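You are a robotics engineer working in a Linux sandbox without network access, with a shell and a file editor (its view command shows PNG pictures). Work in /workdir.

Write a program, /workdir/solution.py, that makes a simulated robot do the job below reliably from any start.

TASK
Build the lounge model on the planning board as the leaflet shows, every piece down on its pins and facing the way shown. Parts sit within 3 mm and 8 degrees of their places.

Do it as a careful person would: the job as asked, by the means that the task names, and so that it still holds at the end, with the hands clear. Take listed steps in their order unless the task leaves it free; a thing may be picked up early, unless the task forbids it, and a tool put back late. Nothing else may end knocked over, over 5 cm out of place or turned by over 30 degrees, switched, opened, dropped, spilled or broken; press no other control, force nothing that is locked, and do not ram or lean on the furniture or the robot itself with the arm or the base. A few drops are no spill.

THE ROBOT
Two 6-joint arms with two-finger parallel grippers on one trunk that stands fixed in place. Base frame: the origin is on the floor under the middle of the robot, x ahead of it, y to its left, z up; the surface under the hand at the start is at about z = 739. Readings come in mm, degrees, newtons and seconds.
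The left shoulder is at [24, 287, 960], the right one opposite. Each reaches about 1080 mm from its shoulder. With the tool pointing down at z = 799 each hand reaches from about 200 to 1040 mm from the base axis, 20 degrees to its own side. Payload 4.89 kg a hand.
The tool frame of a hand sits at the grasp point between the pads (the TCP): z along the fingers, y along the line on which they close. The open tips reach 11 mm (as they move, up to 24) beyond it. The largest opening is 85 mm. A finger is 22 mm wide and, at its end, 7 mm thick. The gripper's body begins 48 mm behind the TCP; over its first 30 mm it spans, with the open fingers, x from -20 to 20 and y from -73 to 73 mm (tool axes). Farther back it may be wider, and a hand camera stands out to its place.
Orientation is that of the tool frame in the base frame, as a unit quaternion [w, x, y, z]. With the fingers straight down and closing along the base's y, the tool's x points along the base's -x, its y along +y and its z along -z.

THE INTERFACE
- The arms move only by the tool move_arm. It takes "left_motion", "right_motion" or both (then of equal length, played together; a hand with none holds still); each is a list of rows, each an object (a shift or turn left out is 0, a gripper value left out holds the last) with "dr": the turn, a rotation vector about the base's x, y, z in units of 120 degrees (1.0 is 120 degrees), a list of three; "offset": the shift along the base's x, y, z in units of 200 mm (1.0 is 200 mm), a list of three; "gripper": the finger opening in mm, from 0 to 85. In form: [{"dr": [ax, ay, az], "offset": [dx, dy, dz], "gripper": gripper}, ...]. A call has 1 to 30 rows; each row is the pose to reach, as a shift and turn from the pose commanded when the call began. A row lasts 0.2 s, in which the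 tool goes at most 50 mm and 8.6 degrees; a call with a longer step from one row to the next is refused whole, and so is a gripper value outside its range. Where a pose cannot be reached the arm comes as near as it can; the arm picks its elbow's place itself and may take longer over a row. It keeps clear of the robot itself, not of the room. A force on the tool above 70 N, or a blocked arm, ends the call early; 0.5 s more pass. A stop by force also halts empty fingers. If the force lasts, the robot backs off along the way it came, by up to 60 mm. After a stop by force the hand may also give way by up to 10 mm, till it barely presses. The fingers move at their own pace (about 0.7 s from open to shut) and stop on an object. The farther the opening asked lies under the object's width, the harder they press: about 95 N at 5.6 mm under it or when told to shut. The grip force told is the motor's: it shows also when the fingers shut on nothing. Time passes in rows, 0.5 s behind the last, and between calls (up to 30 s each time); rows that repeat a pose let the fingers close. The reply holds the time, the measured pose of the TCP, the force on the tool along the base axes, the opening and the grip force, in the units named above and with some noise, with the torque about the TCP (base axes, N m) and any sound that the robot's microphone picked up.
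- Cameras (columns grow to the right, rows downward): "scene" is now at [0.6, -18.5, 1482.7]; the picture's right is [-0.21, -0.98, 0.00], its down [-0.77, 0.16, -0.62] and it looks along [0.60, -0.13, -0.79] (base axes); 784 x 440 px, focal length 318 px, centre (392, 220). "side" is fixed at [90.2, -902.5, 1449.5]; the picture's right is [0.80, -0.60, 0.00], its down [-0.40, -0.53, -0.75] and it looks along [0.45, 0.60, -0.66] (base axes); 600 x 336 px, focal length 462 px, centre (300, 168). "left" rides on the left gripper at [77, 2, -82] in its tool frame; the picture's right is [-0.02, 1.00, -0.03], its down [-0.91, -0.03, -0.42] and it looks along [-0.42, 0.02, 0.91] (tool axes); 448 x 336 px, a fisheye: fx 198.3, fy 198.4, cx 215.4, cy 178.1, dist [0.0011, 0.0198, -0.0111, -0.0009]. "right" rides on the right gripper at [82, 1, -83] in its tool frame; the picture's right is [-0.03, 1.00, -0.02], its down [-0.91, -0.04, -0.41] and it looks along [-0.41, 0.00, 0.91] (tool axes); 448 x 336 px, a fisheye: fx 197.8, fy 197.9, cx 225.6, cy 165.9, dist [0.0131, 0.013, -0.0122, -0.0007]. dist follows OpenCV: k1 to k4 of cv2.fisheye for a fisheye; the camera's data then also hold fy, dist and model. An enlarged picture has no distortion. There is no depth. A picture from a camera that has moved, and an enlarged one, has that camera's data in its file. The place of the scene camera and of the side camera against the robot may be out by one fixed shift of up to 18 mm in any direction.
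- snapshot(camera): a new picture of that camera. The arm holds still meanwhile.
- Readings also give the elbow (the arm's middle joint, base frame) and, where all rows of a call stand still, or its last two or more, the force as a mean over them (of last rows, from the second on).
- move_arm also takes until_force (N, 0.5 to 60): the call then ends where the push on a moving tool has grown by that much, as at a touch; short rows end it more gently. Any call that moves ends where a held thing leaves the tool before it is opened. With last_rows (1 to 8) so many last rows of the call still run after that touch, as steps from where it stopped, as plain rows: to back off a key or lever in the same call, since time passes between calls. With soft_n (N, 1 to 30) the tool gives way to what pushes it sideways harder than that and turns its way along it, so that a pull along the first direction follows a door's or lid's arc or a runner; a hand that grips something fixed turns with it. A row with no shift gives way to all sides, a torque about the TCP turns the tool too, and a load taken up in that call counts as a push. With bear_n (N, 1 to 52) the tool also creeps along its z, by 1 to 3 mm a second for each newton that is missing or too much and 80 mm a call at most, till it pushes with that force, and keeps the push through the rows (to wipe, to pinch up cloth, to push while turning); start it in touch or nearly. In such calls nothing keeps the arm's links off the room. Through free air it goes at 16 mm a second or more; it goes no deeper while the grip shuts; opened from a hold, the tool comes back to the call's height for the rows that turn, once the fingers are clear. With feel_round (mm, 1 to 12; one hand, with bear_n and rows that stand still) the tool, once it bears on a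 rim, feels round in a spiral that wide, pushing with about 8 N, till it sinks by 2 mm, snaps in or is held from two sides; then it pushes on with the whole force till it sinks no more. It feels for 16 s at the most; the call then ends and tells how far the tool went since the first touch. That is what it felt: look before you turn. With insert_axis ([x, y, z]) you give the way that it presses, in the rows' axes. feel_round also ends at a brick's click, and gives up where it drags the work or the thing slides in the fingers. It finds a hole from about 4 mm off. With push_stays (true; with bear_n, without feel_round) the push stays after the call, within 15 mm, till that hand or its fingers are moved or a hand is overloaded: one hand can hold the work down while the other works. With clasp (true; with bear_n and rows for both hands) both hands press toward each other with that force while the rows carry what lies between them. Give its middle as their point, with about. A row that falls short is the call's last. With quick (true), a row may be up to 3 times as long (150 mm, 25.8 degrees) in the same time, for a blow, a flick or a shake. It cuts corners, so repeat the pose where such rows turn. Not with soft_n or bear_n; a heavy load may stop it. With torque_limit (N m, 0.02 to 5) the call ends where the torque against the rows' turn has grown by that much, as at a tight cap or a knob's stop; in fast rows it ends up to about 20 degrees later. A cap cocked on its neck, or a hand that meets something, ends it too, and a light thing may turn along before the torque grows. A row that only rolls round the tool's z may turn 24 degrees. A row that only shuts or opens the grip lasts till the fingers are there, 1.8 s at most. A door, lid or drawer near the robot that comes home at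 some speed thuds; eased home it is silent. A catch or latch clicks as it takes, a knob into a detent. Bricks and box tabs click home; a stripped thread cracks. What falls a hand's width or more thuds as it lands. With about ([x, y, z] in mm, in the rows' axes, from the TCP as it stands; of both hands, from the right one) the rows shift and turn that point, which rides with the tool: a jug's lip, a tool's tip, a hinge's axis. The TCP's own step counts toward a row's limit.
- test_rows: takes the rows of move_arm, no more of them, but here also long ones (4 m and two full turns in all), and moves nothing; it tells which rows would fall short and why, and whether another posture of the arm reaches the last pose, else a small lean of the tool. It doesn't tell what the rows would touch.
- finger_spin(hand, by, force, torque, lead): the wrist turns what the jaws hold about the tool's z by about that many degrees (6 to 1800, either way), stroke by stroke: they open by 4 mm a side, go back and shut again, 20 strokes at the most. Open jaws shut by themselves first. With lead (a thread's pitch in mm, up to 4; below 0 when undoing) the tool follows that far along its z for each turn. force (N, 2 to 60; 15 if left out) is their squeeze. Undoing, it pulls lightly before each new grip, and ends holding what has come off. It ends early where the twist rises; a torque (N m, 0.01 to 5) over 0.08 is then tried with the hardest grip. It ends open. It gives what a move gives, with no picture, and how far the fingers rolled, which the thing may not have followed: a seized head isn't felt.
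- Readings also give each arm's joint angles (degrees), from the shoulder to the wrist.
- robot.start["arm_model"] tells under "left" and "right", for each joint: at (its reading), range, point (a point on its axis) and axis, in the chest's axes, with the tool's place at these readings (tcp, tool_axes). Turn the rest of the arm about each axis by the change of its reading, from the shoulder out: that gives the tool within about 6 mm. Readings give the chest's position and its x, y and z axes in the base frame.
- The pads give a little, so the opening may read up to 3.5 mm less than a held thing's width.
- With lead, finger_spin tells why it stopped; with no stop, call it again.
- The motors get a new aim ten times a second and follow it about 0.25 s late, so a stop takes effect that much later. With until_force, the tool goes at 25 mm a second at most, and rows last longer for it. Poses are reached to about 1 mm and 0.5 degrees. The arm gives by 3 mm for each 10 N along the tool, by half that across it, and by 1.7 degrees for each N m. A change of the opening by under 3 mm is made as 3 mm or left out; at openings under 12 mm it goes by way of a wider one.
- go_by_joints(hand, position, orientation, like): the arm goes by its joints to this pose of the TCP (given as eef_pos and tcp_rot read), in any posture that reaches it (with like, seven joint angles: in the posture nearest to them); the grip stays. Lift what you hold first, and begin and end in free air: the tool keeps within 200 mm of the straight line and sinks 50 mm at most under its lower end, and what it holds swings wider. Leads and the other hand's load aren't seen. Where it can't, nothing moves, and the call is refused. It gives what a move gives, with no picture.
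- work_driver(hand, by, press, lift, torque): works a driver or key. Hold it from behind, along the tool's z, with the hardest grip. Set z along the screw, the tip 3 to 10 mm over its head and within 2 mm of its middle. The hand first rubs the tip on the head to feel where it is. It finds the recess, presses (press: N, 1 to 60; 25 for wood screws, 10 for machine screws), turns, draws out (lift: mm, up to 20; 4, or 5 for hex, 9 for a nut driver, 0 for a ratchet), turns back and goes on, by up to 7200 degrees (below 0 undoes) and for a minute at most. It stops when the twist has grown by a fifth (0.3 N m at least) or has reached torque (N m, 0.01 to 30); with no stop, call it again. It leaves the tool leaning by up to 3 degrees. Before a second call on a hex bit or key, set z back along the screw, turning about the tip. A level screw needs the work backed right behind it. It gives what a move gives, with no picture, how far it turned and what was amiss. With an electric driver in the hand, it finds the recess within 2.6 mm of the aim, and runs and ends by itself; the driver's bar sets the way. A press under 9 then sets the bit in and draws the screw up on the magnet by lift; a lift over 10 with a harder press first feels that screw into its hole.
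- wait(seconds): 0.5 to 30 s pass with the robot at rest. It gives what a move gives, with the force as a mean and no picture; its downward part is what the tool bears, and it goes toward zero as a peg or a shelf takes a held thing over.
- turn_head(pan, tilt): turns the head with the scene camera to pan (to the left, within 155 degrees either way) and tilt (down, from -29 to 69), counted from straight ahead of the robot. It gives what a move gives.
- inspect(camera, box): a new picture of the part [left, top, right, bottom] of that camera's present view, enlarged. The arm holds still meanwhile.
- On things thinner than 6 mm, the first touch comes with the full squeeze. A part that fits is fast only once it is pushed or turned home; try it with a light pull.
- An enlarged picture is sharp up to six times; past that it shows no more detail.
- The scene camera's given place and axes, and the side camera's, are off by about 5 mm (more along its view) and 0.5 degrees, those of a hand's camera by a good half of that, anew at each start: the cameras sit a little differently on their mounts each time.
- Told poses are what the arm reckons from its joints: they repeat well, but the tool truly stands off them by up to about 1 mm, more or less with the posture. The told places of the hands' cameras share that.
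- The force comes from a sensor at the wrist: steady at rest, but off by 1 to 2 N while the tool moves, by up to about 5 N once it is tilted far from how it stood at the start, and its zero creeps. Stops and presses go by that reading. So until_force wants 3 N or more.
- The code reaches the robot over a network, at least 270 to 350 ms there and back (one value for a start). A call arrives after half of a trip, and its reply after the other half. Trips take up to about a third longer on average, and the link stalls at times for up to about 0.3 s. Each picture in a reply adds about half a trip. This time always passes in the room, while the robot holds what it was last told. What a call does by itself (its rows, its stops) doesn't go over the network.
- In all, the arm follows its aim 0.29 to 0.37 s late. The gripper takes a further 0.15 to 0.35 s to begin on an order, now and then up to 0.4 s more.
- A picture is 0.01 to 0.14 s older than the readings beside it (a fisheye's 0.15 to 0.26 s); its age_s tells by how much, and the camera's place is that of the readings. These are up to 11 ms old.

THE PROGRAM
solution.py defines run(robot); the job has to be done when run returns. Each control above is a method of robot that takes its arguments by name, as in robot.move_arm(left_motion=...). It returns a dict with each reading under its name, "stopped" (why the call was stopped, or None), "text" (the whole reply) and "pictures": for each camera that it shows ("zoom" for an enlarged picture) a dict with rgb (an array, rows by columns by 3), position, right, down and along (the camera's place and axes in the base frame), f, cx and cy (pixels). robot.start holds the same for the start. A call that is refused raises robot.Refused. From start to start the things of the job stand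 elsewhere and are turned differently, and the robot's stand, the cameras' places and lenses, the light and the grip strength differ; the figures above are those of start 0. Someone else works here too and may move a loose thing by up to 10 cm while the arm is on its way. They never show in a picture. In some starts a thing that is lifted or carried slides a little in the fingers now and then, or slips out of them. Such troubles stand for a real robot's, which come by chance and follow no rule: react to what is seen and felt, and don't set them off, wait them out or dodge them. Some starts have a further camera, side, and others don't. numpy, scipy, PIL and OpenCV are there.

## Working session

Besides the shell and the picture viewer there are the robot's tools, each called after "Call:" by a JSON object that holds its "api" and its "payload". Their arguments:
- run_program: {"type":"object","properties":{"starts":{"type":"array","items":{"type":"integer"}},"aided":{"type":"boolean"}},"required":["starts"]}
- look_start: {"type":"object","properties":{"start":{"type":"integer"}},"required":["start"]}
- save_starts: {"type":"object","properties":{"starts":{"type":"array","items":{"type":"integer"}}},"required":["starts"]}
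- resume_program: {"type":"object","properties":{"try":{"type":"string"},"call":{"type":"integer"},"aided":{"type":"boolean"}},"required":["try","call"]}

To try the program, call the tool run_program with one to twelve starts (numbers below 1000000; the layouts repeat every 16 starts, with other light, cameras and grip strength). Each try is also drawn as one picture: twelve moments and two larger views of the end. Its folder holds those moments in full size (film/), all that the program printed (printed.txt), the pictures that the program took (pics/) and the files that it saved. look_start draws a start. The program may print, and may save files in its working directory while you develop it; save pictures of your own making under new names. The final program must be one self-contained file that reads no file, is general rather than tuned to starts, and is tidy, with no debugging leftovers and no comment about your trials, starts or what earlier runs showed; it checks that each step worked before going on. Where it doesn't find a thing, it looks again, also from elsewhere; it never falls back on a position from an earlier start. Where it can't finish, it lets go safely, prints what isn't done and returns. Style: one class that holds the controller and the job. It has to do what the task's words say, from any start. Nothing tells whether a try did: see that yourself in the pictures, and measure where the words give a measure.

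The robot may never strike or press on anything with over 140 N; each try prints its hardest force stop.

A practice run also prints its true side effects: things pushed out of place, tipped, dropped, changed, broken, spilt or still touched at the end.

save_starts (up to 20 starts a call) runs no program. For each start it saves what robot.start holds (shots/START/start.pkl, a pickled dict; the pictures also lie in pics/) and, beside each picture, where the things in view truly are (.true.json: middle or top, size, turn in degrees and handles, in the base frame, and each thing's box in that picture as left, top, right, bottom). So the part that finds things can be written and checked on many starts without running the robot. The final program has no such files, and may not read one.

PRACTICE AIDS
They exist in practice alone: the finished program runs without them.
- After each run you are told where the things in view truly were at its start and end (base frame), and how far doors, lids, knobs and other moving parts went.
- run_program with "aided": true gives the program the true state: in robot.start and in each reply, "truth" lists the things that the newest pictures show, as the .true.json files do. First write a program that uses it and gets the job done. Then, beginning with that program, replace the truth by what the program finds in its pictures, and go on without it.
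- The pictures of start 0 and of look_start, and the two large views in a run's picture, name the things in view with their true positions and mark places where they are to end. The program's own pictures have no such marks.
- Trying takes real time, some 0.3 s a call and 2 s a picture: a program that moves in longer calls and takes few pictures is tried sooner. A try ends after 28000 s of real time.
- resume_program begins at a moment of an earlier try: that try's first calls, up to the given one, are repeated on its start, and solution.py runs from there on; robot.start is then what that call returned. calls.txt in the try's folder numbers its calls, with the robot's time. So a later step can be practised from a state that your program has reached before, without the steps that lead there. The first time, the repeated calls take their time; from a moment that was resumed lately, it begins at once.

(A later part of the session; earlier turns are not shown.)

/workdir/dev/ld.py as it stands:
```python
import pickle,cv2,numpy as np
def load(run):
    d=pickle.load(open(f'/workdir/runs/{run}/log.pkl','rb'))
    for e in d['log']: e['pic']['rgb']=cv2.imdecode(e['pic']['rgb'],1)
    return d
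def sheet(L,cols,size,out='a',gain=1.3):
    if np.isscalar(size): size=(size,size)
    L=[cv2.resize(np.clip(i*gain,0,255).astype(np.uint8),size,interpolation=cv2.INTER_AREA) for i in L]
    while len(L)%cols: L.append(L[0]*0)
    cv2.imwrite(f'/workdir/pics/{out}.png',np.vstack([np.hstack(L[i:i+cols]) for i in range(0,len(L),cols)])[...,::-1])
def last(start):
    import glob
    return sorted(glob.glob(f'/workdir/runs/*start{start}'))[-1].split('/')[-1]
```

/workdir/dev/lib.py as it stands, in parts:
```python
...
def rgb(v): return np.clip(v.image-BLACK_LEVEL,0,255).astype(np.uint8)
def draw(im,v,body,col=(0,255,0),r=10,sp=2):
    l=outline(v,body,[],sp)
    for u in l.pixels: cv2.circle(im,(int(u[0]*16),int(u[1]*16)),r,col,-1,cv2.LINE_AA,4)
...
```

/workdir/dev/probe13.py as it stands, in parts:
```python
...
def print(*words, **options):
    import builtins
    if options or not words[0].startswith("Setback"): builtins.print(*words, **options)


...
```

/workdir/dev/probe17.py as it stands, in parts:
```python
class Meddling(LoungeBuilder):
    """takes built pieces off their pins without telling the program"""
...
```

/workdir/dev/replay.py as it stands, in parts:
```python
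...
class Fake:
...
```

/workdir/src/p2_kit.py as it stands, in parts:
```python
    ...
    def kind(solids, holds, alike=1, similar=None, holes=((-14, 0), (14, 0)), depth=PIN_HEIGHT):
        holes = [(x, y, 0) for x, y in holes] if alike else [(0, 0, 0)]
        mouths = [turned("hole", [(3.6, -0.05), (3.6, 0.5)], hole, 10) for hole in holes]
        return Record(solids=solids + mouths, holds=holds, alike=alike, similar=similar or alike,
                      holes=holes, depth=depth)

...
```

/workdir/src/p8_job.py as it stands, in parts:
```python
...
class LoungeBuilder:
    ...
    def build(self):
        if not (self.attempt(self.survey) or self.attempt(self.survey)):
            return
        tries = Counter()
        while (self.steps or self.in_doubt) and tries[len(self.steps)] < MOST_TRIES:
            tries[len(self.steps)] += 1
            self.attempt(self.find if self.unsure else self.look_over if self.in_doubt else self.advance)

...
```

```bash
cd /workdir; cat src/p5_search.py; cat src/p2_kit.py
```

```text
# ------------------------------------------------------------------ finding pieces

FAIR_MATCH, POOR_MATCH = 0.52, 0.43
SIDE_SHADE = 0.35  # upright faces are about this much darker in tone than level ones


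def cropped(view, point, radius, grain):
    """The part of a view around a point, with pixels of this size there."""
    zoom = pixel_size(view, point) / grain
    size = np.full(2, int(2 * radius / grain))
    corner = project(view, point) - size / 2 / zoom
    image = read_image(view.image, corner + (pixel_grid(3 * size) - 1) / 3 / zoom)
    image = cv2.resize(image, size, interpolation=cv2.INTER_AREA)
    return Record(**{**vars(view), "image": image, "size": size, "f": view.f * zoom,
                     "centre": (view.centre - corner) * zoom, "edges": edge_pattern(tones_of(image))})


def tone_slopes(tones):
    smooth = cv2.GaussianBlur(tones * np.float32((0.7, 1, 1)), None, 0.8)
    return np.array([cv2.Sobel(smooth, -1, 1, 0), cv2.Sobel(smooth, -1, 0, 1)]) / 8


def edge_pattern(tones):
    """The slopes of the tones across and down, with all clear edges made equally strong."""
    slopes = tone_slopes(tones)
    energy = cv2.GaussianBlur((slopes ** 2).sum((0, 3)), None, 1.0)
    return slopes / np.sqrt(energy + 0.03 ** 2)[..., None]


def painted(view, pixels, bodies, ground="table"):
    """The pattern of edges that the bodies make in these pixels, and which solids show there."""
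    hits, upness = shown(view, pixels, bodies)
    tones = np.float32([TONES[part.stuff] for solids, _ in bodies for part in solids] + [TONES[ground]])[hits]
    tones[..., 0] += SIDE_SHADE * (upness - 0.75) * (hits >= 0)
    return edge_pattern(tones), hits


def likeness(crop, kind, pose, reach, around=(), ground="table"):
    """How like the piece the crop looks at best, up to 1, when the piece is slid by up to reach;
    and the pose where it does."""
    pixels = project(crop, apply(pose, kind.points))
    low, high = pixels.min(0).astype(int) - 3, pixels.max(0).astype(int) + 5
    if (high - low > crop.size).any():
        return 0, pose
    pattern, hits = painted(crop, pixel_grid(high, low), [(kind.solids, pose), *around], ground)
    covered = cv2.dilate(np.float32((hits >= 0) & (hits < len(kind.solids))), np.ones((3, 3)), iterations=2)
    pattern *= covered[..., None]
    product = sum(cv2.matchTemplate(seen, drawn, cv2.TM_CCORR) for seen, drawn in zip(crop.edges, pattern))
    energy = cv2.matchTemplate((crop.edges ** 2).sum((0, 3)), covered, cv2.TM_CCORR)
    shifts = pixel_grid(product.shape[::-1]) - low
    scores = 2 * product / (energy + (pattern ** 2).sum() + 1)
    scores[np.linalg.norm(shifts, axis=2) * pixel_size(crop, pose[:3, 3]) > reach] = -1
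    middle = apply(pose, kind.middle)
    found = on_level(crop, project(crop, middle) + shifts.reshape(-1, 2)[scores.argmax()], middle[2])
    return float(scores.max()), moved(pose, found - middle)


def scan_table(view, table, known):
    """Where the view shows the bare table, and where small things other than the known bodies
    stand on it, each with the stuffs that it may be made of. The table is smooth and grey."""
    grain = 2.0
    zoom = min(pixel_size(view, on_level(view, view.size / 2, table)) / grain, 1)
    tones = tones_of(cv2.resize(view.image, None, fx=zoom, fy=zoom, interpolation=cv2.INTER_AREA))
    pixels = (pixel_grid(tones.shape[1::-1]) + 0.5) / zoom - 0.5
    places = on_level(view, pixels, table)
    open_to_view = shown(view, pixels, [*known, *view.screens])[0] < 0
    open_to_view &= (np.abs(places - TABLE_MIDDLE)[..., :2] < (500, 850)).all(2)
    roughness = np.linalg.norm(tone_slopes(tones), axis=(0, 3))
    smooth = roughness < 0.008 + 2.5 * np.percentile(roughness, 30)
    areas, _ = ndimage.label(ndimage.binary_erosion(smooth & open_to_view, iterations=2))
    sizes = np.bincount(areas[(areas > 0) & (np.linalg.norm(places - TABLE_MIDDLE, axis=2) < 520)], minlength=1)
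    if sizes.max() <= 1000:
        return np.zeros((0, 3)), []
    grey = np.median(tones[areas == sizes.argmax()], 0)
    bare = np.isin(areas, [area for area in np.flatnonzero(sizes > 1000) if
                           np.linalg.norm((np.median(tones[areas == area], 0) - grey) * (0.15, 1, 1)) < 0.13])
    share = cv2.GaussianBlur(np.float32(bare), None, 20)[..., None]
    ground = cv2.GaussianBlur(tones * bare[..., None], None, 20) / np.maximum(share, 1e-6)
    light, red, yellow = np.moveaxis(tones - ground, 2, 0)
    pale = np.maximum(light, ndimage.white_tophat(cv2.blur(light, (3, 3)), 35) - 0.2)  # even within a shadow
    colours = {("fabric", "ivory", "cream"): (pale + yellow > 0.2) & (red < 0.35), ("wood", "rust"): red > 0.3,
               ("blue",): red + yellow < -0.4, ("black",): (light < -0.6) & (red < 0.15)}
    within = cv2.fillConvexPoly(np.uint8(bare), cv2.convexHull(cv2.findNonZero(np.uint8(bare))), 1) > 0
    within &= open_to_view & ~ndimage.binary_dilation(bare, iterations=3) & (share[..., 0] > 1e-4)
    specks = []
    for stuffs, coloured in colours.items():
        depth = ndimage.distance_transform_edt(cv2.medianBlur(np.uint8(within & coloured), 3)) * grain
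        while depth.max() > 4.2:
            row, column = np.unravel_index(depth.argmax(), depth.shape)
            if depth.max() < 45:
                specks.append((on_level(view, pixels[row, column], table + 15), stuffs))
            cv2.circle(depth, (int(column), int(row)), int(max(28, 1.4 * depth.max()) / grain), 0, -1)
    return places[bare], specks


def guesses(view, kind, point, level, reach, rests, ground="table", known=()):
    """The likeliest poses, with their likeness, of a piece that rests on that level near the point.
    The edges of known bodies are left out of account."""
    crop = cropped(view, point, 1.3 * kind.radius + reach + 8, np.clip(kind.radius / 20, 1.4, 2.2))
    if known:
        pattern, _ = painted(crop, pixel_grid(crop.size), known)
        crop.edges *= 1 - np.minimum(np.linalg.norm(pattern, axis=(0, 3)), 1)[..., None]
    found = []
    for rest in rests:
        upright = abs(rest[2, 2]) > 0.99
        for turn in np.arange(0, 360 / (kind.similar or 360) if upright else 360, 10 if kind.radius > 50 else 15):
            pose = make_pose((0, 0, level), turn * Z) @ rest
            middle = apply(pose, kind.middle)
            pose = moved(pose, on_level(view, project(view, point), middle[2]) - middle)
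            found.append(likeness(crop, kind, pose, reach, ground=ground))
    return sorted(found, key=lambda guess: -guess[0])


def examine(view, kinds, pose, around, lead=0.0):
    """Fits a piece to the view and tells from its details which of these kinds of the same outline
    it is and which way it faces. The quality of the match goes up to 1. The lead tells how clearly
    the choice won; the one passed in counts for the first kind in the given pose."""
    kind = kinds[0]
    shifts, turn = np.linspace(-4, 4, 17), 9 if kind.alike or abs(pose[2, 2]) < 0.9 else 0
    pose = sweep_pose(view, kind.shape, pose, (shifts, shifts, 0, 0, 0, range(-turn, turn + 1)), around)
    fit = fit_pose([view], kind.shape, pose, (1.5, 1), (20, 20, 0, 0, 0, turn), around)
    crop = cropped(view, apply(fit.pose, kind.middle), 1.4 * kind.radius + 10, 1.0)
    choices = [(other, fit.pose @ make_pose(turn=turn * Z))
               for other in kinds for turn in range(0, 360 // (kind.alike or 1), 360 // (kind.similar or 1))]
    scores = np.array([likeness(crop, *choice, 1.5, around)[0] for choice in choices] + [0])
    quality = 0.6 * scores.max() + 0.4 * fit.support
    scores[0] += lead
    kind, pose = choices[scores[:-1].argmax()]
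    return Record(kind=kind, pose=pose, quality=quality, lead=np.ptp(np.sort(scores)[-2:]))


def overlap(first, second):
    """Whether two pieces would take up the same space."""
    gaps = KDTree(apply(first.pose, first.kind.skin)[:, :2]).query(apply(second.pose, second.kind.skin)[:, :2])[0]
    return np.mean(gaps < 2.5) * len(gaps) > 0.2 * min(len(gaps), len(first.kind.skin))


def find_pieces(view, kit, specks, table, around):
    """The upright pieces at these specks, the surest first."""
    found = []
    for (point, stuffs), kind in itertools.product(specks, kit.values()):
        if kind is kind.twins[0] and kind.solids[0].stuff in stuffs:
            score, pose = guesses(view, kind, point, table, max(25, 0.9 * kind.radius), [np.eye(4)])[0]
            if score > 0.3:
                found.append(examine(view, kind.twins, pose, around))
    pieces = []
    for piece in sorted(found, key=lambda piece: -piece.quality - 0.08 * np.log(len(piece.kind.skin))):
        if piece.quality > FAIR_MATCH and not any(overlap(piece, other) for other in pieces):
            pieces.append(piece)
    return pieces


def intrudes(kind, pose, around, table):
    """Whether a piece in this pose would reach well into the table or into other bodies."""
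    core = apply(pose, np.concatenate([part.middle + share * (part.points[::-(-len(part.points) // 24)] - part.middle)
                                       for part in kind.shape for share in (0.3, 0.7)]))
    return core[:, 2].min() < table - 3 or any(
        (apply(np.linalg.inv(frame), core) @ part.planes[:, :3].T + part.planes[:, 3]).max(1).min() < -3
        for solids, frame in around for part in solids if part.radius > 10 and part.stuff != "black")


def settle(views, kind, pose, reaches, around, table):
    """Fits a piece to several views, with freedom to shift and turn every way."""
    middle = make_pose(kind.middle)
    fit = fit_pose(views, kind.centred, pose @ middle, reaches, (20, 20, 20, 20, 20, 20 if kind.alike else 0),
                   around, spacing=2.5, axes=pose[:3, :3])
    pose = fit.pose @ np.linalg.inv(middle)
    crops = [cropped(view, fit.pose[:3, 3], 1.4 * kind.radius + 10, 1.2) for view in views]
    quality = 0.6 * np.mean([likeness(crop, kind, pose, 1.3, around)[0] for crop in crops]) + 0.4 * fit.support
    quality = quality * min(fit.seen / 0.5, 1) - intrudes(kind, pose, around, table)
    return Record(kind=kind, pose=pose, quality=quality, lead=0.0)


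def hunt(views, lost, spot, radius, around, table):
    """The best match for a lost piece that may lie any way up, and on top of things, near the spot."""
    kind = lost.kind

    def at_best_height(view, pose):
        middle = apply(pose, kind.middle)
        ray = middle - view.pose[:3, 3]
        poses = [moved(pose, ray / ray[2] * rise) for rise in range(-20, 45, 8)]
        crops = [cropped(other, middle, 1.4 * kind.radius + 55, 2.0) for other in views if other is not view]
        return max(poses, key=lambda pose: sum(likeness(crop, kind, pose, 4, around)[0] for crop in crops))

    def turned_over(piece, turn):
        return piece.pose @ make_pose(kind.middle, turn) @ make_pose(-kind.middle)

    poses = [lost.pose] if np.linalg.norm(middle_of(lost) - spot) < radius else []
    for view, ground in itertools.product(views, ("table", "board")):
        likeliest = guesses(view, kind, spot, table + BOARD_THICKNESS, radius, kind.rests, ground, around)[:3]
        poses += [at_best_height(view, pose) for _, pose in likeliest]
    found = [settle(views, kind, pose, (7, 4, 2), around, table) for pose in poses]
    for angles in ((-25, 25), (90, 180, 270), (90, 180, 270), (-3, 3)):
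        best = max(found, key=lambda piece: piece.quality)
        found += [settle(views, kind, turned_over(best, angle * axis), (6, 3, 1.5), around, table)
                  for axis in np.eye(3) for angle in angles]
    return max(found, key=lambda piece: piece.quality)


# --------------------------------------------------------------------------- the kit

# Sizes are those of the drawing; the kit's true scale is measured on the board.
# The board's origin is the middle of its top, with x to the right and y to the back as the
# leaflet's plan shows it. A piece's origin is the middle of its foot, and it faces -y.
BOARD = ((-170, 170), (-125, 125))
RUG = ((-91.5, 75.1), (-100, 47.3))
BOARD_THICKNESS = 20
PIN_HEIGHT = 7

# The leaflet's steps: piece, place, turn, and the number of the step that it stands on.
PLAN = [
    ("corner seat", (-125, 80, 0), 0, None),
    ("seat", (-73.5, 80, 0), 0, None),
    ("seat", (-22, 80, 0), 0, None),
    ("seat", (-125, 28.5, 0), 90, None),
    ("seat", (-125, -23, 0), 90, None),
    ("armrest", (12.5, 80, 0), 90, None),
    ("armrest", (-125, -57.5, 0), 0, None),
    ("corner backrest", (-125, 80, 25), 0, 0),
    ("backrest", (-73.5, 97.5, 25), 0, 1),
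    ("backrest", (-22, 97.5, 25), 0, 2),
    ("backrest", (-142.5, 28.5, 25), 90, 3),
    ("backrest", (-142.5, -23, 25), 90, 4),
    ("table frame", (-35, -8, 0), 0, None),
    ("table top", (-35, -8, 23), 0, 12),
    ("pouffe", (40, -72, 0), 0, None),
    ("sideboard", (100, 92, 0), 0, None),
    ("armchair", (115, -25, 0), -90, None),
    ("lamp stand", (-126, -102, 0), 0, None),
    ("lamp shade", (-126, -102, 66), 0, 17),
]

# The tone of each stuff against the table's.
TONES = {
    "table": (0, 0, 0), "board": (0.46, 0.08, 0.2), "rim": (0.1, 0.1, 0.22), "rug": (0.02, 0.21, 0.3),
    "fabric": (0.28, 0.17, 0.28), "ivory": (0.3, 0.07, 0.16), "cream": (0.5, 0.07, 0.16), "white": (0.64, 0.07, 0.16),
    "blue": (-0.25, -0.5, -0.5), "plinth": (-0.8, 0.37, 0.32), "wood": (-0.4, 0.6, 0.42), "rust": (-0.25, 0.8, 0.5),
    "black": (-1.0, -0.06, -0.11), "brass": (-0.1, 0.35, 0.75), "hole": (-1.3, 0.4, 0.35),
}


def pin(x, y, z, height=PIN_HEIGHT):
    return turned("brass", [(2.45, 0), (2.45, height - 3), (0.8, height - 0.5)], (x, y, z), 10)


def slab(stuff, half_x, half_y, bottom, top, rounding=0.0):
    return block(stuff, (-half_x, half_x), (-half_y, half_y), (bottom, top), rounding)


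def drawings():
    """For each kind of piece: its solids; its holds, each the middle and the half sizes of a box
    and the axes along which the fingers may close on it; in how many turns about its axis it is
    the same (0 if it is round) and in how many it has the same outline; the holes in its foot
    and how deep the pins go into them."""
    def kind(solids, holds, alike=1, similar=None, holes=((-14, 0), (14, 0)), depth=PIN_HEIGHT):
        holes = [(x, y, 0) for x, y in holes] if alike else [(0, 0, 0)]
        mouths = [turned("hole", [(3.6, -0.05), (3.6, 0.5)], hole, 10) for hole in holes]
        return Record(solids=solids + mouths, holds=holds, alike=alike, similar=similar or alike,
                      holes=holes, depth=depth)

    seat = [slab("fabric", 25, 25, 8, 25, 3.5), slab("plinth", 24, 24, 0, 8)]
    seat_holds = [((0, 0, 16.5), (25, 25, 8.5), "xy")]
    return {
        "corner seat": kind(seat + [pin(-17.5, -14, 25), pin(14, 17.5, 25)], seat_holds, similar=4),
        "seat": kind(seat + [pin(-14, 17.5, 25), pin(14, 17.5, 25)], seat_holds, similar=4),
        "armrest": kind([slab("rust", 25, 8, 13, 38, 3.5), slab("rust", 24, 7, 0, 13)],
                        [((0, 0, 25), (25, 8, 12), "xy"), ((0, 0, 19), (21, 5, 19), "z")], alike=2, depth=12),
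        "corner backrest": kind([block("fabric", (-25, 24.5), (10, 25), (7, 25), 3.5),
                                 block("fabric", (-25, -10), (-24.5, 25), (7, 25), 3.5),
                                 block("plinth", (-24, 23.5), (11, 24), (0, 7)),
                                 block("plinth", (-24, -11), (-23.5, 24), (0, 7))],
                                [((7, 17.5, 16), (16, 7.5, 9), "y"), ((-17.5, -7, 16), (7.5, 16, 9), "x")],
                                holes=((-17.5, -14), (14, 17.5))),
        "backrest": kind([slab("fabric", 24.5, 7.5, 7, 25, 3.5), slab("plinth", 23.5, 6.5, 0, 7)],
                         [((0, 0, 16), (24.5, 7.5, 9), "xy"), ((0, 0, 12.5), (21, 4.5, 12.5), "z")], alike=2),
        "table frame": kind([slab("wood", 21, 21, 0, 23), pin(-14, 0, 23), pin(14, 0, 23)],
                            [((0, 0, 11.5), (21, 21, 11.5), "xy")], alike=2, similar=4),
        "table top": kind([slab("ivory", 26, 26, 0, 10, 0.5), slab("white", 25.7, 25.7, -0.02, 0),
                           slab("white", 25.7, 25.7, 10, 10.02)],
                          [((0, 0, 5), (26, 26, 5), "xyz")], alike=2, similar=4),
        "pouffe": kind([turned("rust", [(14, 0), (16.6, 3), (16.6, 16.6), (13, 20.2)])],
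                       [((0, 0, 10), (6, 16.6, 8), "y"), ((0, 0, 10.1), (9, 9, 10.1), "z")], alike=0),
        "sideboard": kind([slab("wood", 55.9, 13, 9, 44), slab("plinth", 52, 10.5, 0, 9),
                           block("cream", (-53, 53), (-14.1, -12), (11, 42.5))],
                          [((x, 0, 27), (20, 13, 17), "y") for x in (0, -36, 36)]
                          + [((x, 0, 22), (16, 10.5, 22), "z") for x in (0, -36, 36)],
                          similar=2, holes=((-35, 0), (35, 0))),
        "armchair": kind([block("blue", (-20, 20), (-24, 24), (8, 25), 3.5),
                          block("blue", (-25, 25), (12, 24), (8, 52), 3.5),
                          block("blue", (-25, -16), (-23, 24), (8, 37), 3.5),
                          block("blue", (16, 25), (-23, 24), (8, 37), 3.5), slab("plinth", 22, 22, 0, 8)],
                         [((0, 0, 23), (25, 23, 14), "x"), ((0, 0, 16.5), (16, 24, 8.5), "y")]),
        "lamp stand": kind([turned("black", [(13, 0), (13, 16)]), turned("black", [(3, 16), (3, 76.5), (1.4, 78)])],
                           [((0, 0, 36), (3, 3, 20), "y")], alike=0, depth=14),
        "lamp shade": kind([turned("cream", [(14, 0), (12, 20)]), turned("white", [(12, 20), (12, 20.05)])],
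                           [((0, 0, 9), (6, 13.5, 9), "y"), ((0, 0, 10), (8, 8, 10), "z")], alike=0, depth=12),
    }


def resized(solids, scale, pose=np.eye(4)):
    return [solid(part.stuff, apply(pose, part.points * scale)) for part in solids]


def make_board(scale):
    """The board's solids: the plate, its top, the rug printed on that, and the pins."""
    kinds = drawings()
    pins = [pin(*apply(make_pose(place, turn * Z), hole), kinds[name].depth)
            for name, place, turn, base in PLAN if base is None for hole in kinds[name].holes]
    plate = [block("rim", *BOARD, (-BOARD_THICKNESS, 0)), block("board", *BOARD, (0, 0.03)),
             block("rug", *RUG, (0, 0.06))]
    return resized(plate + pins, scale)


def resting_poses(kind):
    """The ways in which a piece can lie on a level surface through the origin, upright first."""
    planes = ConvexHull(kind.points).equations
    heights = -(planes[:, :3] @ kind.balance + planes[:, 3])
    rests = [np.eye(4)]
    for down in (Z, X, Y, -X, -Y)[:{0: 2, 1: 5, 2: 3}[kind.alike]]:
        for _ in range(20):
            face = (planes[:, :3] @ down / heights).argmax()
            down = planes[face, :3]
        turn = Rotation.align_vectors([-Z], [down])[0].as_rotvec(degrees=True)
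        if all(angle_between(-down, rest[2, :3]) > 10 for rest in rests):
            rests.append(make_pose(-planes[face, 3] * Z, turn))
    return rests


def same_poses(kind, pose):
    """All poses in which the piece takes up the same space; for a round one, a choice of them."""
    return [pose @ make_pose(turn=turn * Z) for turn in np.arange(0, 360, 360 / (kind.alike or 20))]


def sits(piece, place):
    """Whether a piece that is seen in its pose is down on its pins at this place."""
    kind, miss = piece.kind, np.linalg.inv(place) @ piece.pose
    x, y, z = apply(miss, kind.middle) - kind.middle
    alike = kind.similar if kind.name == "table top" else kind.alike
    return (np.linalg.norm([x, y, max(z, -z / 2)]) < 3 and angle_between(miss[:3, 2], Z) < 8
            and np.cos(np.radians(alike * heading(miss))) >= np.cos(np.radians(alike * 8)))


def middle_of(piece):
    return apply(piece.pose, piece.kind.middle)


def make_kit(scale):
    """The kinds of pieces at their true size."""
    kit = drawings()
    for name, kind in kit.items():
        kind.name, kind.depth = name, kind.depth * scale
        kind.solids = resized(kind.solids, scale)
        kind.shape = [part for part in kind.solids if part.stuff in (kind.solids[0].stuff, "plinth", "white")]
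        kind.twins = [kit["seat"], kit["corner seat"]] if name.endswith("seat") else [kind]
        kind.family = name.replace("corner seat", "seat")
        kind.skin = skin_of(kind.solids)
        kind.points = np.concatenate([part.points for part in kind.solids])
        kind.box = np.array([kind.points.min(0), kind.points.max(0)]).T
        kind.middle = kind.box.mean(1)
        kind.centred = resized(kind.solids, 1, make_pose(-kind.middle))
        kind.balance = np.average([part.middle for part in kind.solids], 0,
                                  [ConvexHull(part.points).volume for part in kind.solids])
        kind.radius = np.linalg.norm(kind.points - kind.middle, axis=1).max()
        kind.holds = [(np.multiply(middle, scale), np.multiply(half, scale), axes)
                      for middle, half, axes in kind.holds]
        kind.rests = resting_poses(kind)
    return kit
```

```bash
cd /workdir/dev; cat q2.py; cat lib.py; cat rec.sh; cat ed.py; ls ../runs | tail -12
```

```text
"""q2.py RUN:CALL ...: the three search pictures ending at these calls"""
from lib import *
S=[]
for a in sys.argv[1:]:
    run,c=a.split(':'); L=[]
    for i,(n,args,r) in enumerate(calls(run.replace('_','_start'))):
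        if i>int(c): break
        if n=='inspect': L.append(r['pictures']['zoom']['rgb'])
    for im in L[-3:]:
        im=im.copy(); cv2.putText(im,a,(5,35),0,1.2,(255,255,0),2); S.append(im)
sheet(S,6,280,gain=1.1)
import glob,time,sys
for _f in sorted(glob.glob('/workdir/src/p*.py')): exec(compile(open(_f).read(),_f,'exec'))
from ld import *
np.set_printoptions(suppress=True,linewidth=200,formatter={'float':'{:6.2f}'.format})
def rgb(v): return np.clip(v.image-BLACK_LEVEL,0,255).astype(np.uint8)
def draw(im,v,body,col=(0,255,0),r=10,sp=2):
    l=outline(v,body,[],sp)
    for u in l.pixels: cv2.circle(im,(int(u[0]*16),int(u[1]*16)),r,col,-1,cv2.LINE_AA,4)
def note(*a): print(*["%.2f" % w if isinstance(w, (float, np.floating)) else w for w in a])
def calls(run):
    f=open(f'/workdir/runs/{run}/calls.pkl','rb')
    while 1:
        try: n,a,r=pickle.load(f)
        except EOFError: return
        if isinstance(r,dict):
            for p in r['pictures'].values(): p['rgb']=cv2.imdecode(p['rgb'],1)
        yield n,a,r
def views_of(run):
    V=[]; truth={}
    for n,a,r in calls(run):
        if 'left_eef_pos' in r: rd=r
        for t in r.get('truth') or []: truth[t['name'],tuple(t['centre'])]=t
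        if n=='inspect':
            v=make_view(r['pictures']['zoom']); v.camera=h=a['camera']
            if h!='scene': v.screens=[hand_screen(make_pose(rd[h+'_eef_pos'],Rotation.from_quat(np.roll(rd[h+'_tcp_rot'],-1)).as_rotvec(degrees=True)),rd[h+'_grip_width'])]
            V.append(v)
    return V,list(truth.values())
def topview(pan,z,cloud,c=3):
    g=np.stack(np.meshgrid(np.arange(1300,150,-c),np.arange(950,-950,-c),[z],indexing='ij'),-1)[:,:,0].astype(float)
    px=project(pan,g); im=read_image(rgb(pan),px)*in_picture(pan,px)[...,None].astype(np.uint8)
    for p in cloud[np.argsort(cloud[:,2])]:
        col=cv2.applyColorMap(np.uint8([[np.clip((p[2]-z)/400*255,0,255)]]),cv2.COLORMAP_JET)[0,0,::-1]
        cv2.circle(im,(int((950-p[1])/c),int((1300-p[0])/c)),2,col.tolist(),-1)
    return im
def true_pose(t): return make_pose([*t['centre'][:2],t['foot_top_z'][0]],t['yaw']*Z)
_kits={}
def placed(run):
    """states saved by mkplaced.py, each with a builder b set up as at that moment"""
    for d in pickle.load(open(f'/tmp/placed_{run}.pkl','rb')):
        d=Record(**d); d.view.image=d.view.image.astype(np.float32)+BLACK_LEVEL
        if d.scale not in _kits: _kits[d.scale]=make_kit(d.scale),make_board(d.scale),[]
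        d.kit,d.plate,all_=_kits[d.scale]
        if not all_:
            for name,place,turn,_ in PLAN:
                p=make_pose(np.multiply(place,d.scale),turn*Z); all_.append(Record(kind=d.kit[name],pose=p,solids=resized(d.kit[name].solids,1,p)))
        d.all=all_; d.built=all_[:d.n]
        d.model=lambda d=d,without=None:(d.plate+[s for p in d.built if p is not without for s in p.solids],d.board)
        yield d
def track(d,around=()):
    solids,pose=d.model()
    pose = sweep_pose(d.view, solids, pose, (range(-10, 11), range(-10, 11), 0, 0, 0, 0), around, spacing=3)
    fit = fit_pose([d.view], solids, pose, (4, 2, 1), around=around, spacing=3)
    d.board=fit.pose; return fit
#!/bin/bash
# rec.sh RUNNO [START..]: digest of recoveries
n=$1; shift
for d in /workdir/runs/${n}_start*; do s=${d##*start}; if [ $# -gt 0 ] && [[ ! " $* " =~ " $s " ]]; then continue; fi
python3 - $d <<'P'
import sys,re
d=sys.argv[1]; out=[]; ns=0
for l in open(d+'/notes.txt'):
    w=l.split()
    if len(w)<2: continue
    if w[1]=='TROUBLE': out.append('\n  @%s !%s:'%(w[0],' '.join(w[2:])[-44:])); ns=0
    elif w[1]=='search':
        ns+=1; m=re.search(r'\] (\d+) \[(.*?)\] tilt (\S+) q (\S+)',l); p=[float(x) for x in m[2].split()]
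        if ns<=5: out.append('%s(%d,%d,%d t%d q%s)'%('W' if m[1]=='120' else 'c',*p,float(m[3]),m[4].replace('0.','.')))
    elif w[1]=='CLEAR':
        ns=0; m=re.search(r'CLEAR (.*?) \[.*tilt (\S+) (\S+) \w+ (\S+) contact (\d+) lean (\S+) (\S+)',l); out.append('CLR[%s %d>%d c%.0f]'%(m[1][:5],float(m[2]),float(m[3]),float(m[4])))
    elif w[1]=='built': out.append('\n  built '+w[2])
print(d.split('start')[-1],' '.join(out)[:2600])
P
done
def sub(f,old,new,count=1):
    p=[x for x in __import__('glob').glob(f'/workdir/src/{f}*.py')][0]; s=open(p).read()
    assert s.count(old)>=1,('missing',old[:70]); assert count!=1 or s.count(old)==1,('several',old[:70])
    open(p,'w').write(s.replace(old,new))
def redef(f,name,new):
    import re
    p=[x for x in __import__('glob').glob(f'/workdir/src/{f}*.py')][0]; s=open(p).read()
    m=re.search(r'^( *)def %s\(.*\n(?:(?:\1 .*)?\n)*'%name,s,re.M); assert m,name
    old=m.group(0); tail=old[len(old.rstrip('\n')):]
    open(p,'w').write(s[:m.start()]+(new.strip('\n')+tail if new.strip() else '')+s[m.end():])
017_start174
017_start175
017_start176
017_start177
018_start178
018_start179
018_start180
018_start181
018_start182
018_start183
018_start184
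018_start185
```

```bash
cd /workdir; grep -n "search\|TROUBLE\|MEDDL\|meddl" runs/018_start182/notes.txt | tail -32 | cut -c1-220; echo; grep -n "search\|TROUBLE" runs/018_start184/notes.txt | tail -26 | cut -c1-220
```

```text
113:200 TROUBLE the armrest slipped out of the fingers
119:213 search armrest [568.78  34.71 844.11] 30 [568.38  48.13 103.39] tilt 127.92 q 0.17
123:219 search armrest [568.78  34.71 767.97] 120 [566.06 -52.96  42.15] tilt 1.84 q 0.64
128:226 search armrest [566.06 -52.96 790.12] 30 [566.38 -52.63  42.28] tilt 0.06 q 0.66
142:253 search armrest [605.   250.   768.61] 30 [604.39 250.09  20.16] tilt 0.51 q 0.78
198:331 MEDDLED 8 backrest [ 2.54 -0.92  0.  ]
297:475 MEDDLED 10 backrest [-3.22  1.38  0.  ]
314:503 MEDDLED 7 corner backrest [-19.83 -15.22   0.  ]
328:525 search corner backrest [719.24  71.05 810.48] 30 [708.37  72.17  38.29] tilt 5.70 q -0.67
330:525 TROUBLE the corner backrest is no longer in its place
336:538 search corner backrest [719.24  71.05 810.48] 30 [720.93  68.98  65.22] tilt 8.79 q 0.21
340:544 search corner backrest [719.24  71.05 767.97] 120 [806.82  67.98  29.18] tilt 89.65 q 0.19
344:550 search corner backrest [807.14  14.41 761.54] 30 [780.75  74.81  43.54] tilt 89.44 q 0.31
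348:556 search corner backrest [785.34  56.23 761.54] 30 [805.39  83.96  12.35] tilt 97.98 q 0.27
352:562 search corner backrest [719.24  71.05 767.97] 120 [803.51  66.71  29.97] tilt 98.52 q 0.24
356:568 search corner backrest [551.24  71.05 767.97] 120 [551.81  11.31  33.93] tilt 6.04 q 0.30
361:575 search corner backrest [719.24 -96.95 767.97] 120 [812.29 -96.49  30.18] tilt 91.48 q 0.26
366:582 search corner backrest [719.24 239.05 767.97] 120 [758.34 105.85  10.97] tilt 174.61 q 0.30
370:588 search corner backrest [887.24  71.05 767.97] 120 [940.79  99.6   43.11] tilt 20.96 q 0.24
375:595 search corner backrest [551.24 -96.95 767.97] 120 [525.97   6.    91.71] tilt 84.68 q 0.18
380:602 search corner backrest [551.24 239.05 767.97] 120 [652.61 150.89  12.  ] tilt 174.25 q 0.22
385:609 search corner backrest [887.24 -96.95 767.97] 120 [829.1  -69.31  29.19] tilt 94.07 q 0.25

313:497 search armrest [932.3  -43.87 782.09] 30 [897.28 -48.87  37.28] tilt 25.23 q 0.45
317:503 search armrest [932.3  -43.87 764.23] 120 [894.58 -55.54  34.67] tilt 91.06 q 0.61
321:509 search armrest [894.58 -55.54 778.9 ] 30 [895.06 -54.96  33.34] tilt 86.36 q 0.64
334:529 search armrest [784.05  73.2  782.09] 30 [755.05  61.74  52.11] tilt 88.77 q 0.27
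336:529 TROUBLE the armrest is no longer in its place
342:542 search armrest [784.05  73.2  782.09] 30 [751.59  58.67  64.69] tilt 116.40 q 0.27
346:548 search armrest [784.05  73.2  764.23] 120 [744.15  29.69  26.25] tilt 92.95 q 0.69
350:554 search armrest [744.15  29.69 770.49] 30 [743.94  29.7   26.29] tilt 88.37 q 0.74
367:573 search table top [842.01  -7.78 790.84] 30 [852.1   -2.51  68.73] tilt 106.86 q 0.35
369:573 TROUBLE the table top is no longer in its place
375:586 search table top [842.01  -7.78 790.84] 30 [855.35   5.72  72.75] tilt 93.12 q 0.42
379:592 search table top [842.01  -7.78 764.23] 120 [926.98 -51.63  37.96] tilt 82.71 q 0.36
383:598 search table top [926.98 -51.63 782.2 ] 30 [927.76 -61.62  43.86] tilt 93.72 q 0.27
388:605 search table top [1073.09  239.43  769.49] 30 [1066.53  239.39   33.38] tilt 89.75 q 0.30
392:611 search table top [1004.62  209.61  769.49] 30 [1015.28  209.82   19.47] tilt 39.90 q 0.33
397:618 search table top [842.01  -7.78 764.23] 120 [953.19 -54.48  42.39] tilt 78.55 q 0.28
401:624 search table top [674.01  -7.78 764.23] 120 [ 734.86 -115.48   58.05] tilt 99.67 q 0.36
405:630 search table top [ 734.86 -115.48  802.29] 30 [ 739.13 -131.8    80.69] tilt 93.97 q 0.37
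409:636 search table top [ 842.01 -175.78  764.23] 120 [ 862.6  -191.29   32.21] tilt 23.66 q 0.26
414:643 search table top [842.01 160.22 764.23] 120 [916.2  164.41  45.04] tilt 19.36 q 0.22
419:650 search table top [1010.01   -7.78  764.23] 120 [1088.33  -21.41   66.89] tilt 10.85 q 0.28
423:656 search table top [ 674.01 -175.78  764.23] 120 [ 771.79 -197.65   85.86] tilt 69.91 q 0.30
428:663 search table top [674.01 160.22 764.23] 120 [712.04  91.67  57.96] tilt 82.16 q 0.35
432:669 search table top [712.04  91.67 802.19] 30 [740.15 107.34  43.79] tilt 91.37 q 0.36
437:676 search table top [1010.01 -175.78  764.23] 120 [1070.74 -151.68   23.34] tilt 121.35 q 0.38
441:682 search table top [1070.74 -151.68  767.57] 30 [1070.83 -152.25   23.4 ] tilt 57.20 q 0.42
```

```bash
cd /workdir/dev; cat replay.py; cat build.py; cat devtail.py; head -30 t14.py t16.py; ls -la /tmp/*.pkl | head -40
```

```text
"""Replays a logged run against the present sources: python3 replay.py RUN [-q]"""
from lib import *
class Done(BaseException): pass
class Fake:
    class Refused(Exception): pass
    def __init__(s,run,upto=1e9): s.it=calls(run); s.start=next(s.it)[2]; s.n=0; s.upto=upto
    def __getattr__(s,name):
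        def call(**a):
            if s.n>=s.upto: raise Done('upto')
            try: n,args,r=next(s.it)
            except StopIteration: raise Done('end of log')
            if n!=name: raise Done(f'diverged at {s.n+1}: {name} vs logged {n}')
            if isinstance(r,str): raise s.Refused(r)
            s.n+=1; return r
        return call
if __name__=='__main__':
    r=Fake(sys.argv[1]); b=LoungeBuilder(r)
    try: b.build()
    except Done as e: print(e)
import glob,sys,re
text=''.join(open(f).read() for f in sorted(glob.glob('/workdir/src/p*.py')))
if 'final' in sys.argv:
    text=''.join(l for l in text.splitlines(True) if not l.lstrip().startswith('note('))
else:
    for f in sys.argv[1:]: text+='\n\n'+open(f).read()
    text+=open('/workdir/dev/devtail.py').read()
compile(text,'solution.py','exec')
open('/workdir/solution.py','w').write(text.rstrip()+'\n'); print(len(text.splitlines()),'lines')


# ---- development only
import pickle as _pickle, time as _time


class _Logged:
    def __init__(self, robot):
        self._robot, self.start, self.Refused = robot, robot.start, robot.Refused
        self._file = open("calls.pkl", "wb")
        self._put("start", {}, robot.start)

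    def _put(self, name, args, reply):
        if isinstance(reply, dict):
            reply = dict(reply)
            reply["pictures"] = {k: dict(p, rgb=cv2.imencode(".png", p["rgb"], [cv2.IMWRITE_PNG_COMPRESSION, 1])[1])
                                 for k, p in (reply.get("pictures") or {}).items()}
        _pickle.dump((name, args, reply), self._file)
        self._file.flush()

    def __getattr__(self, name):
        def call(**args):
            global _calls
            try:
                reply = getattr(self._robot, name)(**args)
            except self.Refused as error:
                self._put(name, args, str(error))
                raise
            _calls += 1
            self._put(name, args, reply)
            return reply
        return call


_calls = 0
_notes = None


def note(*words):
    global _notes
    _notes = _notes or open("notes.txt", "w")
    with np.printoptions(precision=2, suppress=True, linewidth=200):
        print(_calls, *["%.2f" % w if isinstance(w, (float, np.floating)) else w for w in words], file=_notes, flush=True)


_run = run


def run(robot):
    began = _time.time(), _time.process_time()
    try:
        _run(_Logged(robot))
    finally:
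        print("real %.0f cpu %.0f calls %d" % (_time.time() - began[0], _time.process_time() - began[1], _calls))
==> t14.py <==
"""t14.py RUN..: calibration and tracking, replayed, against the logged notes"""
from replay import *
import lib,re
for run in sys.argv[1:]:
    N=[]; lib.note=lambda *a: N.append(a)
    r=Fake(run,150); b=LoungeBuilder(r)
    try: b.build()
    except Done as e: pass
    old=[l for l in open(f'/workdir/runs/{run}/notes.txt') if re.match(r'\d+ board',l)][0]
    n=[a for a in N if a[0]=='board'][0]
    print(run,old[9:58],'| new',n[1],'%.2f %.2f %.2f sup %.2f'%(n[2],n[3],n[4],n[5].min()),'tr',' '.join('%.1f'%np.hypot(*a[1]) for a in N if a[0]=='track board'),'| push',[l.split(']')[1].split()[0] for l in open(f'/workdir/runs/{run}/notes.txt') if ' pushed' in l][-6:],flush=True)

==> t16.py <==
"""t16.py RUN KIND X Y YAW CALL..: close look offline"""
from replay import *
import lib
lib.note=lambda *a: None
run,name=sys.argv[1:3]; x,y,yaw=map(float,sys.argv[3:6]); want=[int(a) for a in sys.argv[6:]]
b=LoungeBuilder(Fake(run)); b.survey(); kind=b.kit[name]; S=[]
for i,(n,a,r) in enumerate(calls(run)):
    if 'left_eef_pos' in r: b.readings=r
    if i in want:
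        b.robot=Record(inspect=lambda **k: r); v=b.picture(a['camera'],None)
        p0=make_pose((x,y,b.table),yaw*Z); m=apply(p0,kind.middle)
        s,p1=likeness(cropped(v,m,1.8*kind.radius+30,1.2),kind,p0,20); e=examine(v,[kind],p1,(4,2,1),[])
        print(i,s,(p1-p0)[:2,3],e.quality,(e.pose-p0)[:2,3])
        for p in (p0,e.pose):
            im=rgb(v).copy(); draw(im,v,(kind.solids,p),r=14); S.append(im)
sheet(S,4,400,gain=1)
-rw-r--r-- 1 agent agent 150226319 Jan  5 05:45 /tmp/held128.pkl
-rw-r--r-- 1 agent agent  94771167 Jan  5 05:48 /tmp/held129.pkl
-rw-r--r-- 1 agent agent 152730573 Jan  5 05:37 /tmp/held133.pkl
-rw-r--r-- 1 agent agent  99577705 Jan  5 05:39 /tmp/held136.pkl
-rw-r--r-- 1 agent agent       278 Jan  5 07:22 /tmp/hunt0.pkl
-rw-r--r-- 1 agent agent       278 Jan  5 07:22 /tmp/hunt1.pkl
-rw-r--r-- 1 agent agent       278 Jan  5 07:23 /tmp/hunt10.pkl
-rw-r--r-- 1 agent agent       278 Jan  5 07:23 /tmp/hunt11.pkl
-rw-r--r-- 1 agent agent       278 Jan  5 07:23 /tmp/hunt12.pkl
-rw-r--r-- 1 agent agent       278 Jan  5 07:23 /tmp/hunt13.pkl
-rw-r--r-- 1 agent agent       278 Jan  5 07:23 /tmp/hunt14.pkl
-rw-r--r-- 1 agent agent       278 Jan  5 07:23 /tmp/hunt15.pkl
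-rw-r--r-- 1 agent agent       278 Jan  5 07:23 /tmp/hunt16.pkl
-rw-r--r-- 1 agent agent       278 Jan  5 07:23 /tmp/hunt17.pkl
-rw-r--r-- 1 agent agent       278 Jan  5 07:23 /tmp/hunt18.pkl
-rw-r--r-- 1 agent agent       278 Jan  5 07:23 /tmp/hunt19.pkl
-rw-r--r-- 1 agent agent       278 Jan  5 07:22 /tmp/hunt2.pkl
-rw-r--r-- 1 agent agent       278 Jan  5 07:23 /tmp/hunt20.pkl
-rw-r--r-- 1 agent agent       278 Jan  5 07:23 /tmp/hunt21.pkl
-rw-r--r-- 1 agent agent       278 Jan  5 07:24 /tmp/hunt22.pkl
-rw-r--r-- 1 agent agent       278 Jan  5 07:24 /tmp/hunt23.pkl
-rw-r--r-- 1 agent agent       278 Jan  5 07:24 /tmp/hunt24.pkl
-rw-r--r-- 1 agent agent       278 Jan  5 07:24 /tmp/hunt25.pkl
-rw-r--r-- 1 agent agent       278 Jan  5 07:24 /tmp/hunt26.pkl
-rw-r--r-- 1 agent agent       278 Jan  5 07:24 /tmp/hunt27.pkl
-rw-r--r-- 1 agent agent       278 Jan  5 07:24 /tmp/hunt28.pkl
-rw-r--r-- 1 agent agent       278 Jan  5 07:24 /tmp/hunt29.pkl
-rw-r--r-- 1 agent agent       278 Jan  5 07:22 /tmp/hunt3.pkl
-rw-r--r-- 1 agent agent       278 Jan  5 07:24 /tmp/hunt30.pkl
-rw-r--r-- 1 agent agent       278 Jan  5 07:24 /tmp/hunt31.pkl
-rw-r--r-- 1 agent agent       278 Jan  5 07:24 /tmp/hunt32.pkl
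-rw-r--r-- 1 agent agent       278 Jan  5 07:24 /tmp/hunt33.pkl
-rw-r--r-- 1 agent agent       278 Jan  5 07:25 /tmp/hunt34.pkl
-rw-r--r-- 1 agent agent       278 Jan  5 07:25 /tmp/hunt35.pkl
-rw-r--r-- 1 agent agent       278 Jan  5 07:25 /tmp/hunt36.pkl
-rw-r--r-- 1 agent agent       278 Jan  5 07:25 /tmp/hunt37.pkl
-rw-r--r-- 1 agent agent       278 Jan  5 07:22 /tmp/hunt4.pkl
-rw-r--r-- 1 agent agent       278 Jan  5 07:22 /tmp/hunt5.pkl
-rw-r--r-- 1 agent agent       278 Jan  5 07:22 /tmp/hunt6.pkl
-rw-r--r-- 1 agent agent       278 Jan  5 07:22 /tmp/hunt7.pkl
```

```bash
cd /workdir/dev; cat probe17.py; tail -2 ../runs/018_start18[24]/printed.txt; df -h /tmp /workdir | cat
```

```text
class Meddling(LoungeBuilder):
    """takes built pieces off their pins without telling the program"""
    rng = None

    def advance(self):
        if self.rng is None:
            self.rng = np.random.default_rng(int(self.board[0, 3] * 100))
            self.when = [int(self.rng.integers(3, 12)), int(self.rng.integers(12, 19)), 19]
        super().advance()
        if self.when and len(self.built) >= self.when[0] and not self.unsure:
            self.when.pop(0)
            self.meddle()

    def table_views(self):
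        return itertools.islice(super().table_views(), int(self.robot.start["left_eef_pos"][0] * 10) % 3, None)

    def spots_for(self, lost):
        return itertools.islice(super().spots_for(lost), 12)

    def meddle(self):
        bases = [PLAN[piece.step][3] for piece in self.built]
        tops = [piece for piece in self.built if piece.step not in bases and not getattr(piece, "meddled", 0)]
        piece = tops[self.rng.integers(len(tops))]
        saved, self.built = self.built, [other for other in self.built if other is not piece]
        ghost = Record(kind=piece.kind, pose=self.board @ piece.place, lead=5.0, quality=0.3)
        try:
            carry = self.plan(ghost, [ghost.pose], [])
            if np.isfinite(carry.cost) and self.pick_up(ghost, carry):
                piece.meddled, arm = 1, carry.arm
                far = self.rng.choice([2.7, 3.5, 12, 25, 50, 90])
                shift = apply(make_pose(turn=self.rng.uniform(0, 360) * Z), far * X)
                self.move(arm, moved(self.tool(arm), shift + 30 * Z))
                self.feel(arm, moved(self.tool(arm), -86 * Z), 4, 4)
                note("MEDDLED", piece.step, piece.kind.name, shift)
                print("MEDDLED", piece.step, piece.kind.name, far)
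                self.let_go(arm)
        except RuntimeError as trouble:
            note("meddling failed", piece.step, trouble)
        finally:
            self.built = saved


def run(robot):
    Meddling(robot).run()
Filesystem      Size  Used Avail Use% Mounted on
/dev/vda        252G   13G   70G  15% /
/dev/vda        252G   13G   70G  15% /tail: option used in invalid context -- 2
```

```bash
cd /workdir/dev; rm -f /tmp/hunt[0-9]*.pkl; cat > mkhunts.py <<'E'
"""mkhunts.py START..: replays run 018 and saves the arguments of each hunt"""
from replay import *
import lib,copy
lib.note=lambda *a: None
exec(open('probe17.py').read(),vars(lib))
real=lib.hunt
for s in sys.argv[1:]:
    r=Fake('018_start'+s); out=[]
    def hook(views,lost,spot,radius,around,table):
        res=real(views,lost,spot,radius,around,table)
        pickle.dump((views,Record(kind=lost.kind,pose=lost.pose),spot,radius,around,table,res),open(f'/tmp/H_{s}_{r.n}.pkl','wb'))
        return res
    lib.hunt=hook
    b=lib.Meddling(r)
    try: b.build()
    except (Done,LookupError) as e: print(s,e)
    print(s,'done',r.n,flush=True)
E
export OMP_NUM_THREADS=1 OPENBLAS_NUM_THREADS=1
(python3 mkhunts.py 182 178 180 183 > /tmp/mk1.log 2>&1 &) ; (python3 mkhunts.py 184 179 181 185 > /tmp/mk2.log 2>&1 &); sleep 560; cat /tmp/mk1.log /tmp/mk2.log | grep -v Setback; ls /tmp/H_* | wc -l
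```

```text
MEDDLED 8 backrest 2.7
MEDDLED 10 backrest 3.5
MEDDLED 7 corner backrest 25.0
182 the corner backrest is nowhere to be found
182 done 609
MEDDLED 5 armrest 25.0
MEDDLED 6 armrest 25.0
MEDDLED 13 table top 25.0
184 the table top is nowhere to be found
184 done 682
61
```

```bash
cd /workdir/dev; export OMP_NUM_THREADS=1 OPENBLAS_NUM_THREADS=1; ls /tmp/H_18[24]* | tr '\n' ' '; python3 - <<'E'
from lib import *
S=[]
for n in ('182_336','184_375'):
    views,lost,spot,radius,around,table,res=pickle.load(open(f'/tmp/H_{n}.pkl','rb'))
    for v in views:
        im=rgb(v).copy(); draw(im,v,(res.kind.solids,res.pose),r=10); S.append(im)
sheet(S,3,440,gain=1)
E
```

```text
/tmp/H_182_213.pkl /tmp/H_182_219.pkl /tmp/H_182_226.pkl /tmp/H_182_253.pkl /tmp/H_182_525.pkl /tmp/H_182_538.pkl /tmp/H_182_544.pkl /tmp/H_182_550.pkl /tmp/H_182_556.pkl /tmp/H_182_562.pkl /tmp/H_182_568.pkl /tmp/H_182_575.pkl /tmp/H_182_582.pkl /tmp/H_182_588.pkl /tmp/H_182_595.pkl /tmp/H_182_602.pkl /tmp/H_182_609.pkl /tmp/H_184_112.pkl /tmp/H_184_281.pkl /tmp/H_184_287.pkl /tmp/H_184_293.pkl /tmp/H_184_484.pkl /tmp/H_184_497.pkl /tmp/H_184_503.pkl /tmp/H_184_509.pkl /tmp/H_184_529.pkl /tmp/H_184_542.pkl /tmp/H_184_548.pkl /tmp/H_184_554.pkl /tmp/H_184_573.pkl /tmp/H_184_586.pkl /tmp/H_184_592.pkl /tmp/H_184_598.pkl /tmp/H_184_605.pkl /tmp/H_184_611.pkl /tmp/H_184_618.pkl /tmp/H_184_624.pkl /tmp/H_184_630.pkl /tmp/H_184_636.pkl /tmp/H_184_643.pkl /tmp/H_184_650.pkl /tmp/H_184_656.pkl /tmp/H_184_663.pkl /tmp/H_184_669.pkl /tmp/H_184_676.pkl /tmp/H_184_682.pkl Traceback (most recent call last):
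  File "<stdin>", line 4, in <module>
FileNotFoundError: [Errno 2] No such file or directory: '/tmp/H_182_336.pkl'
```

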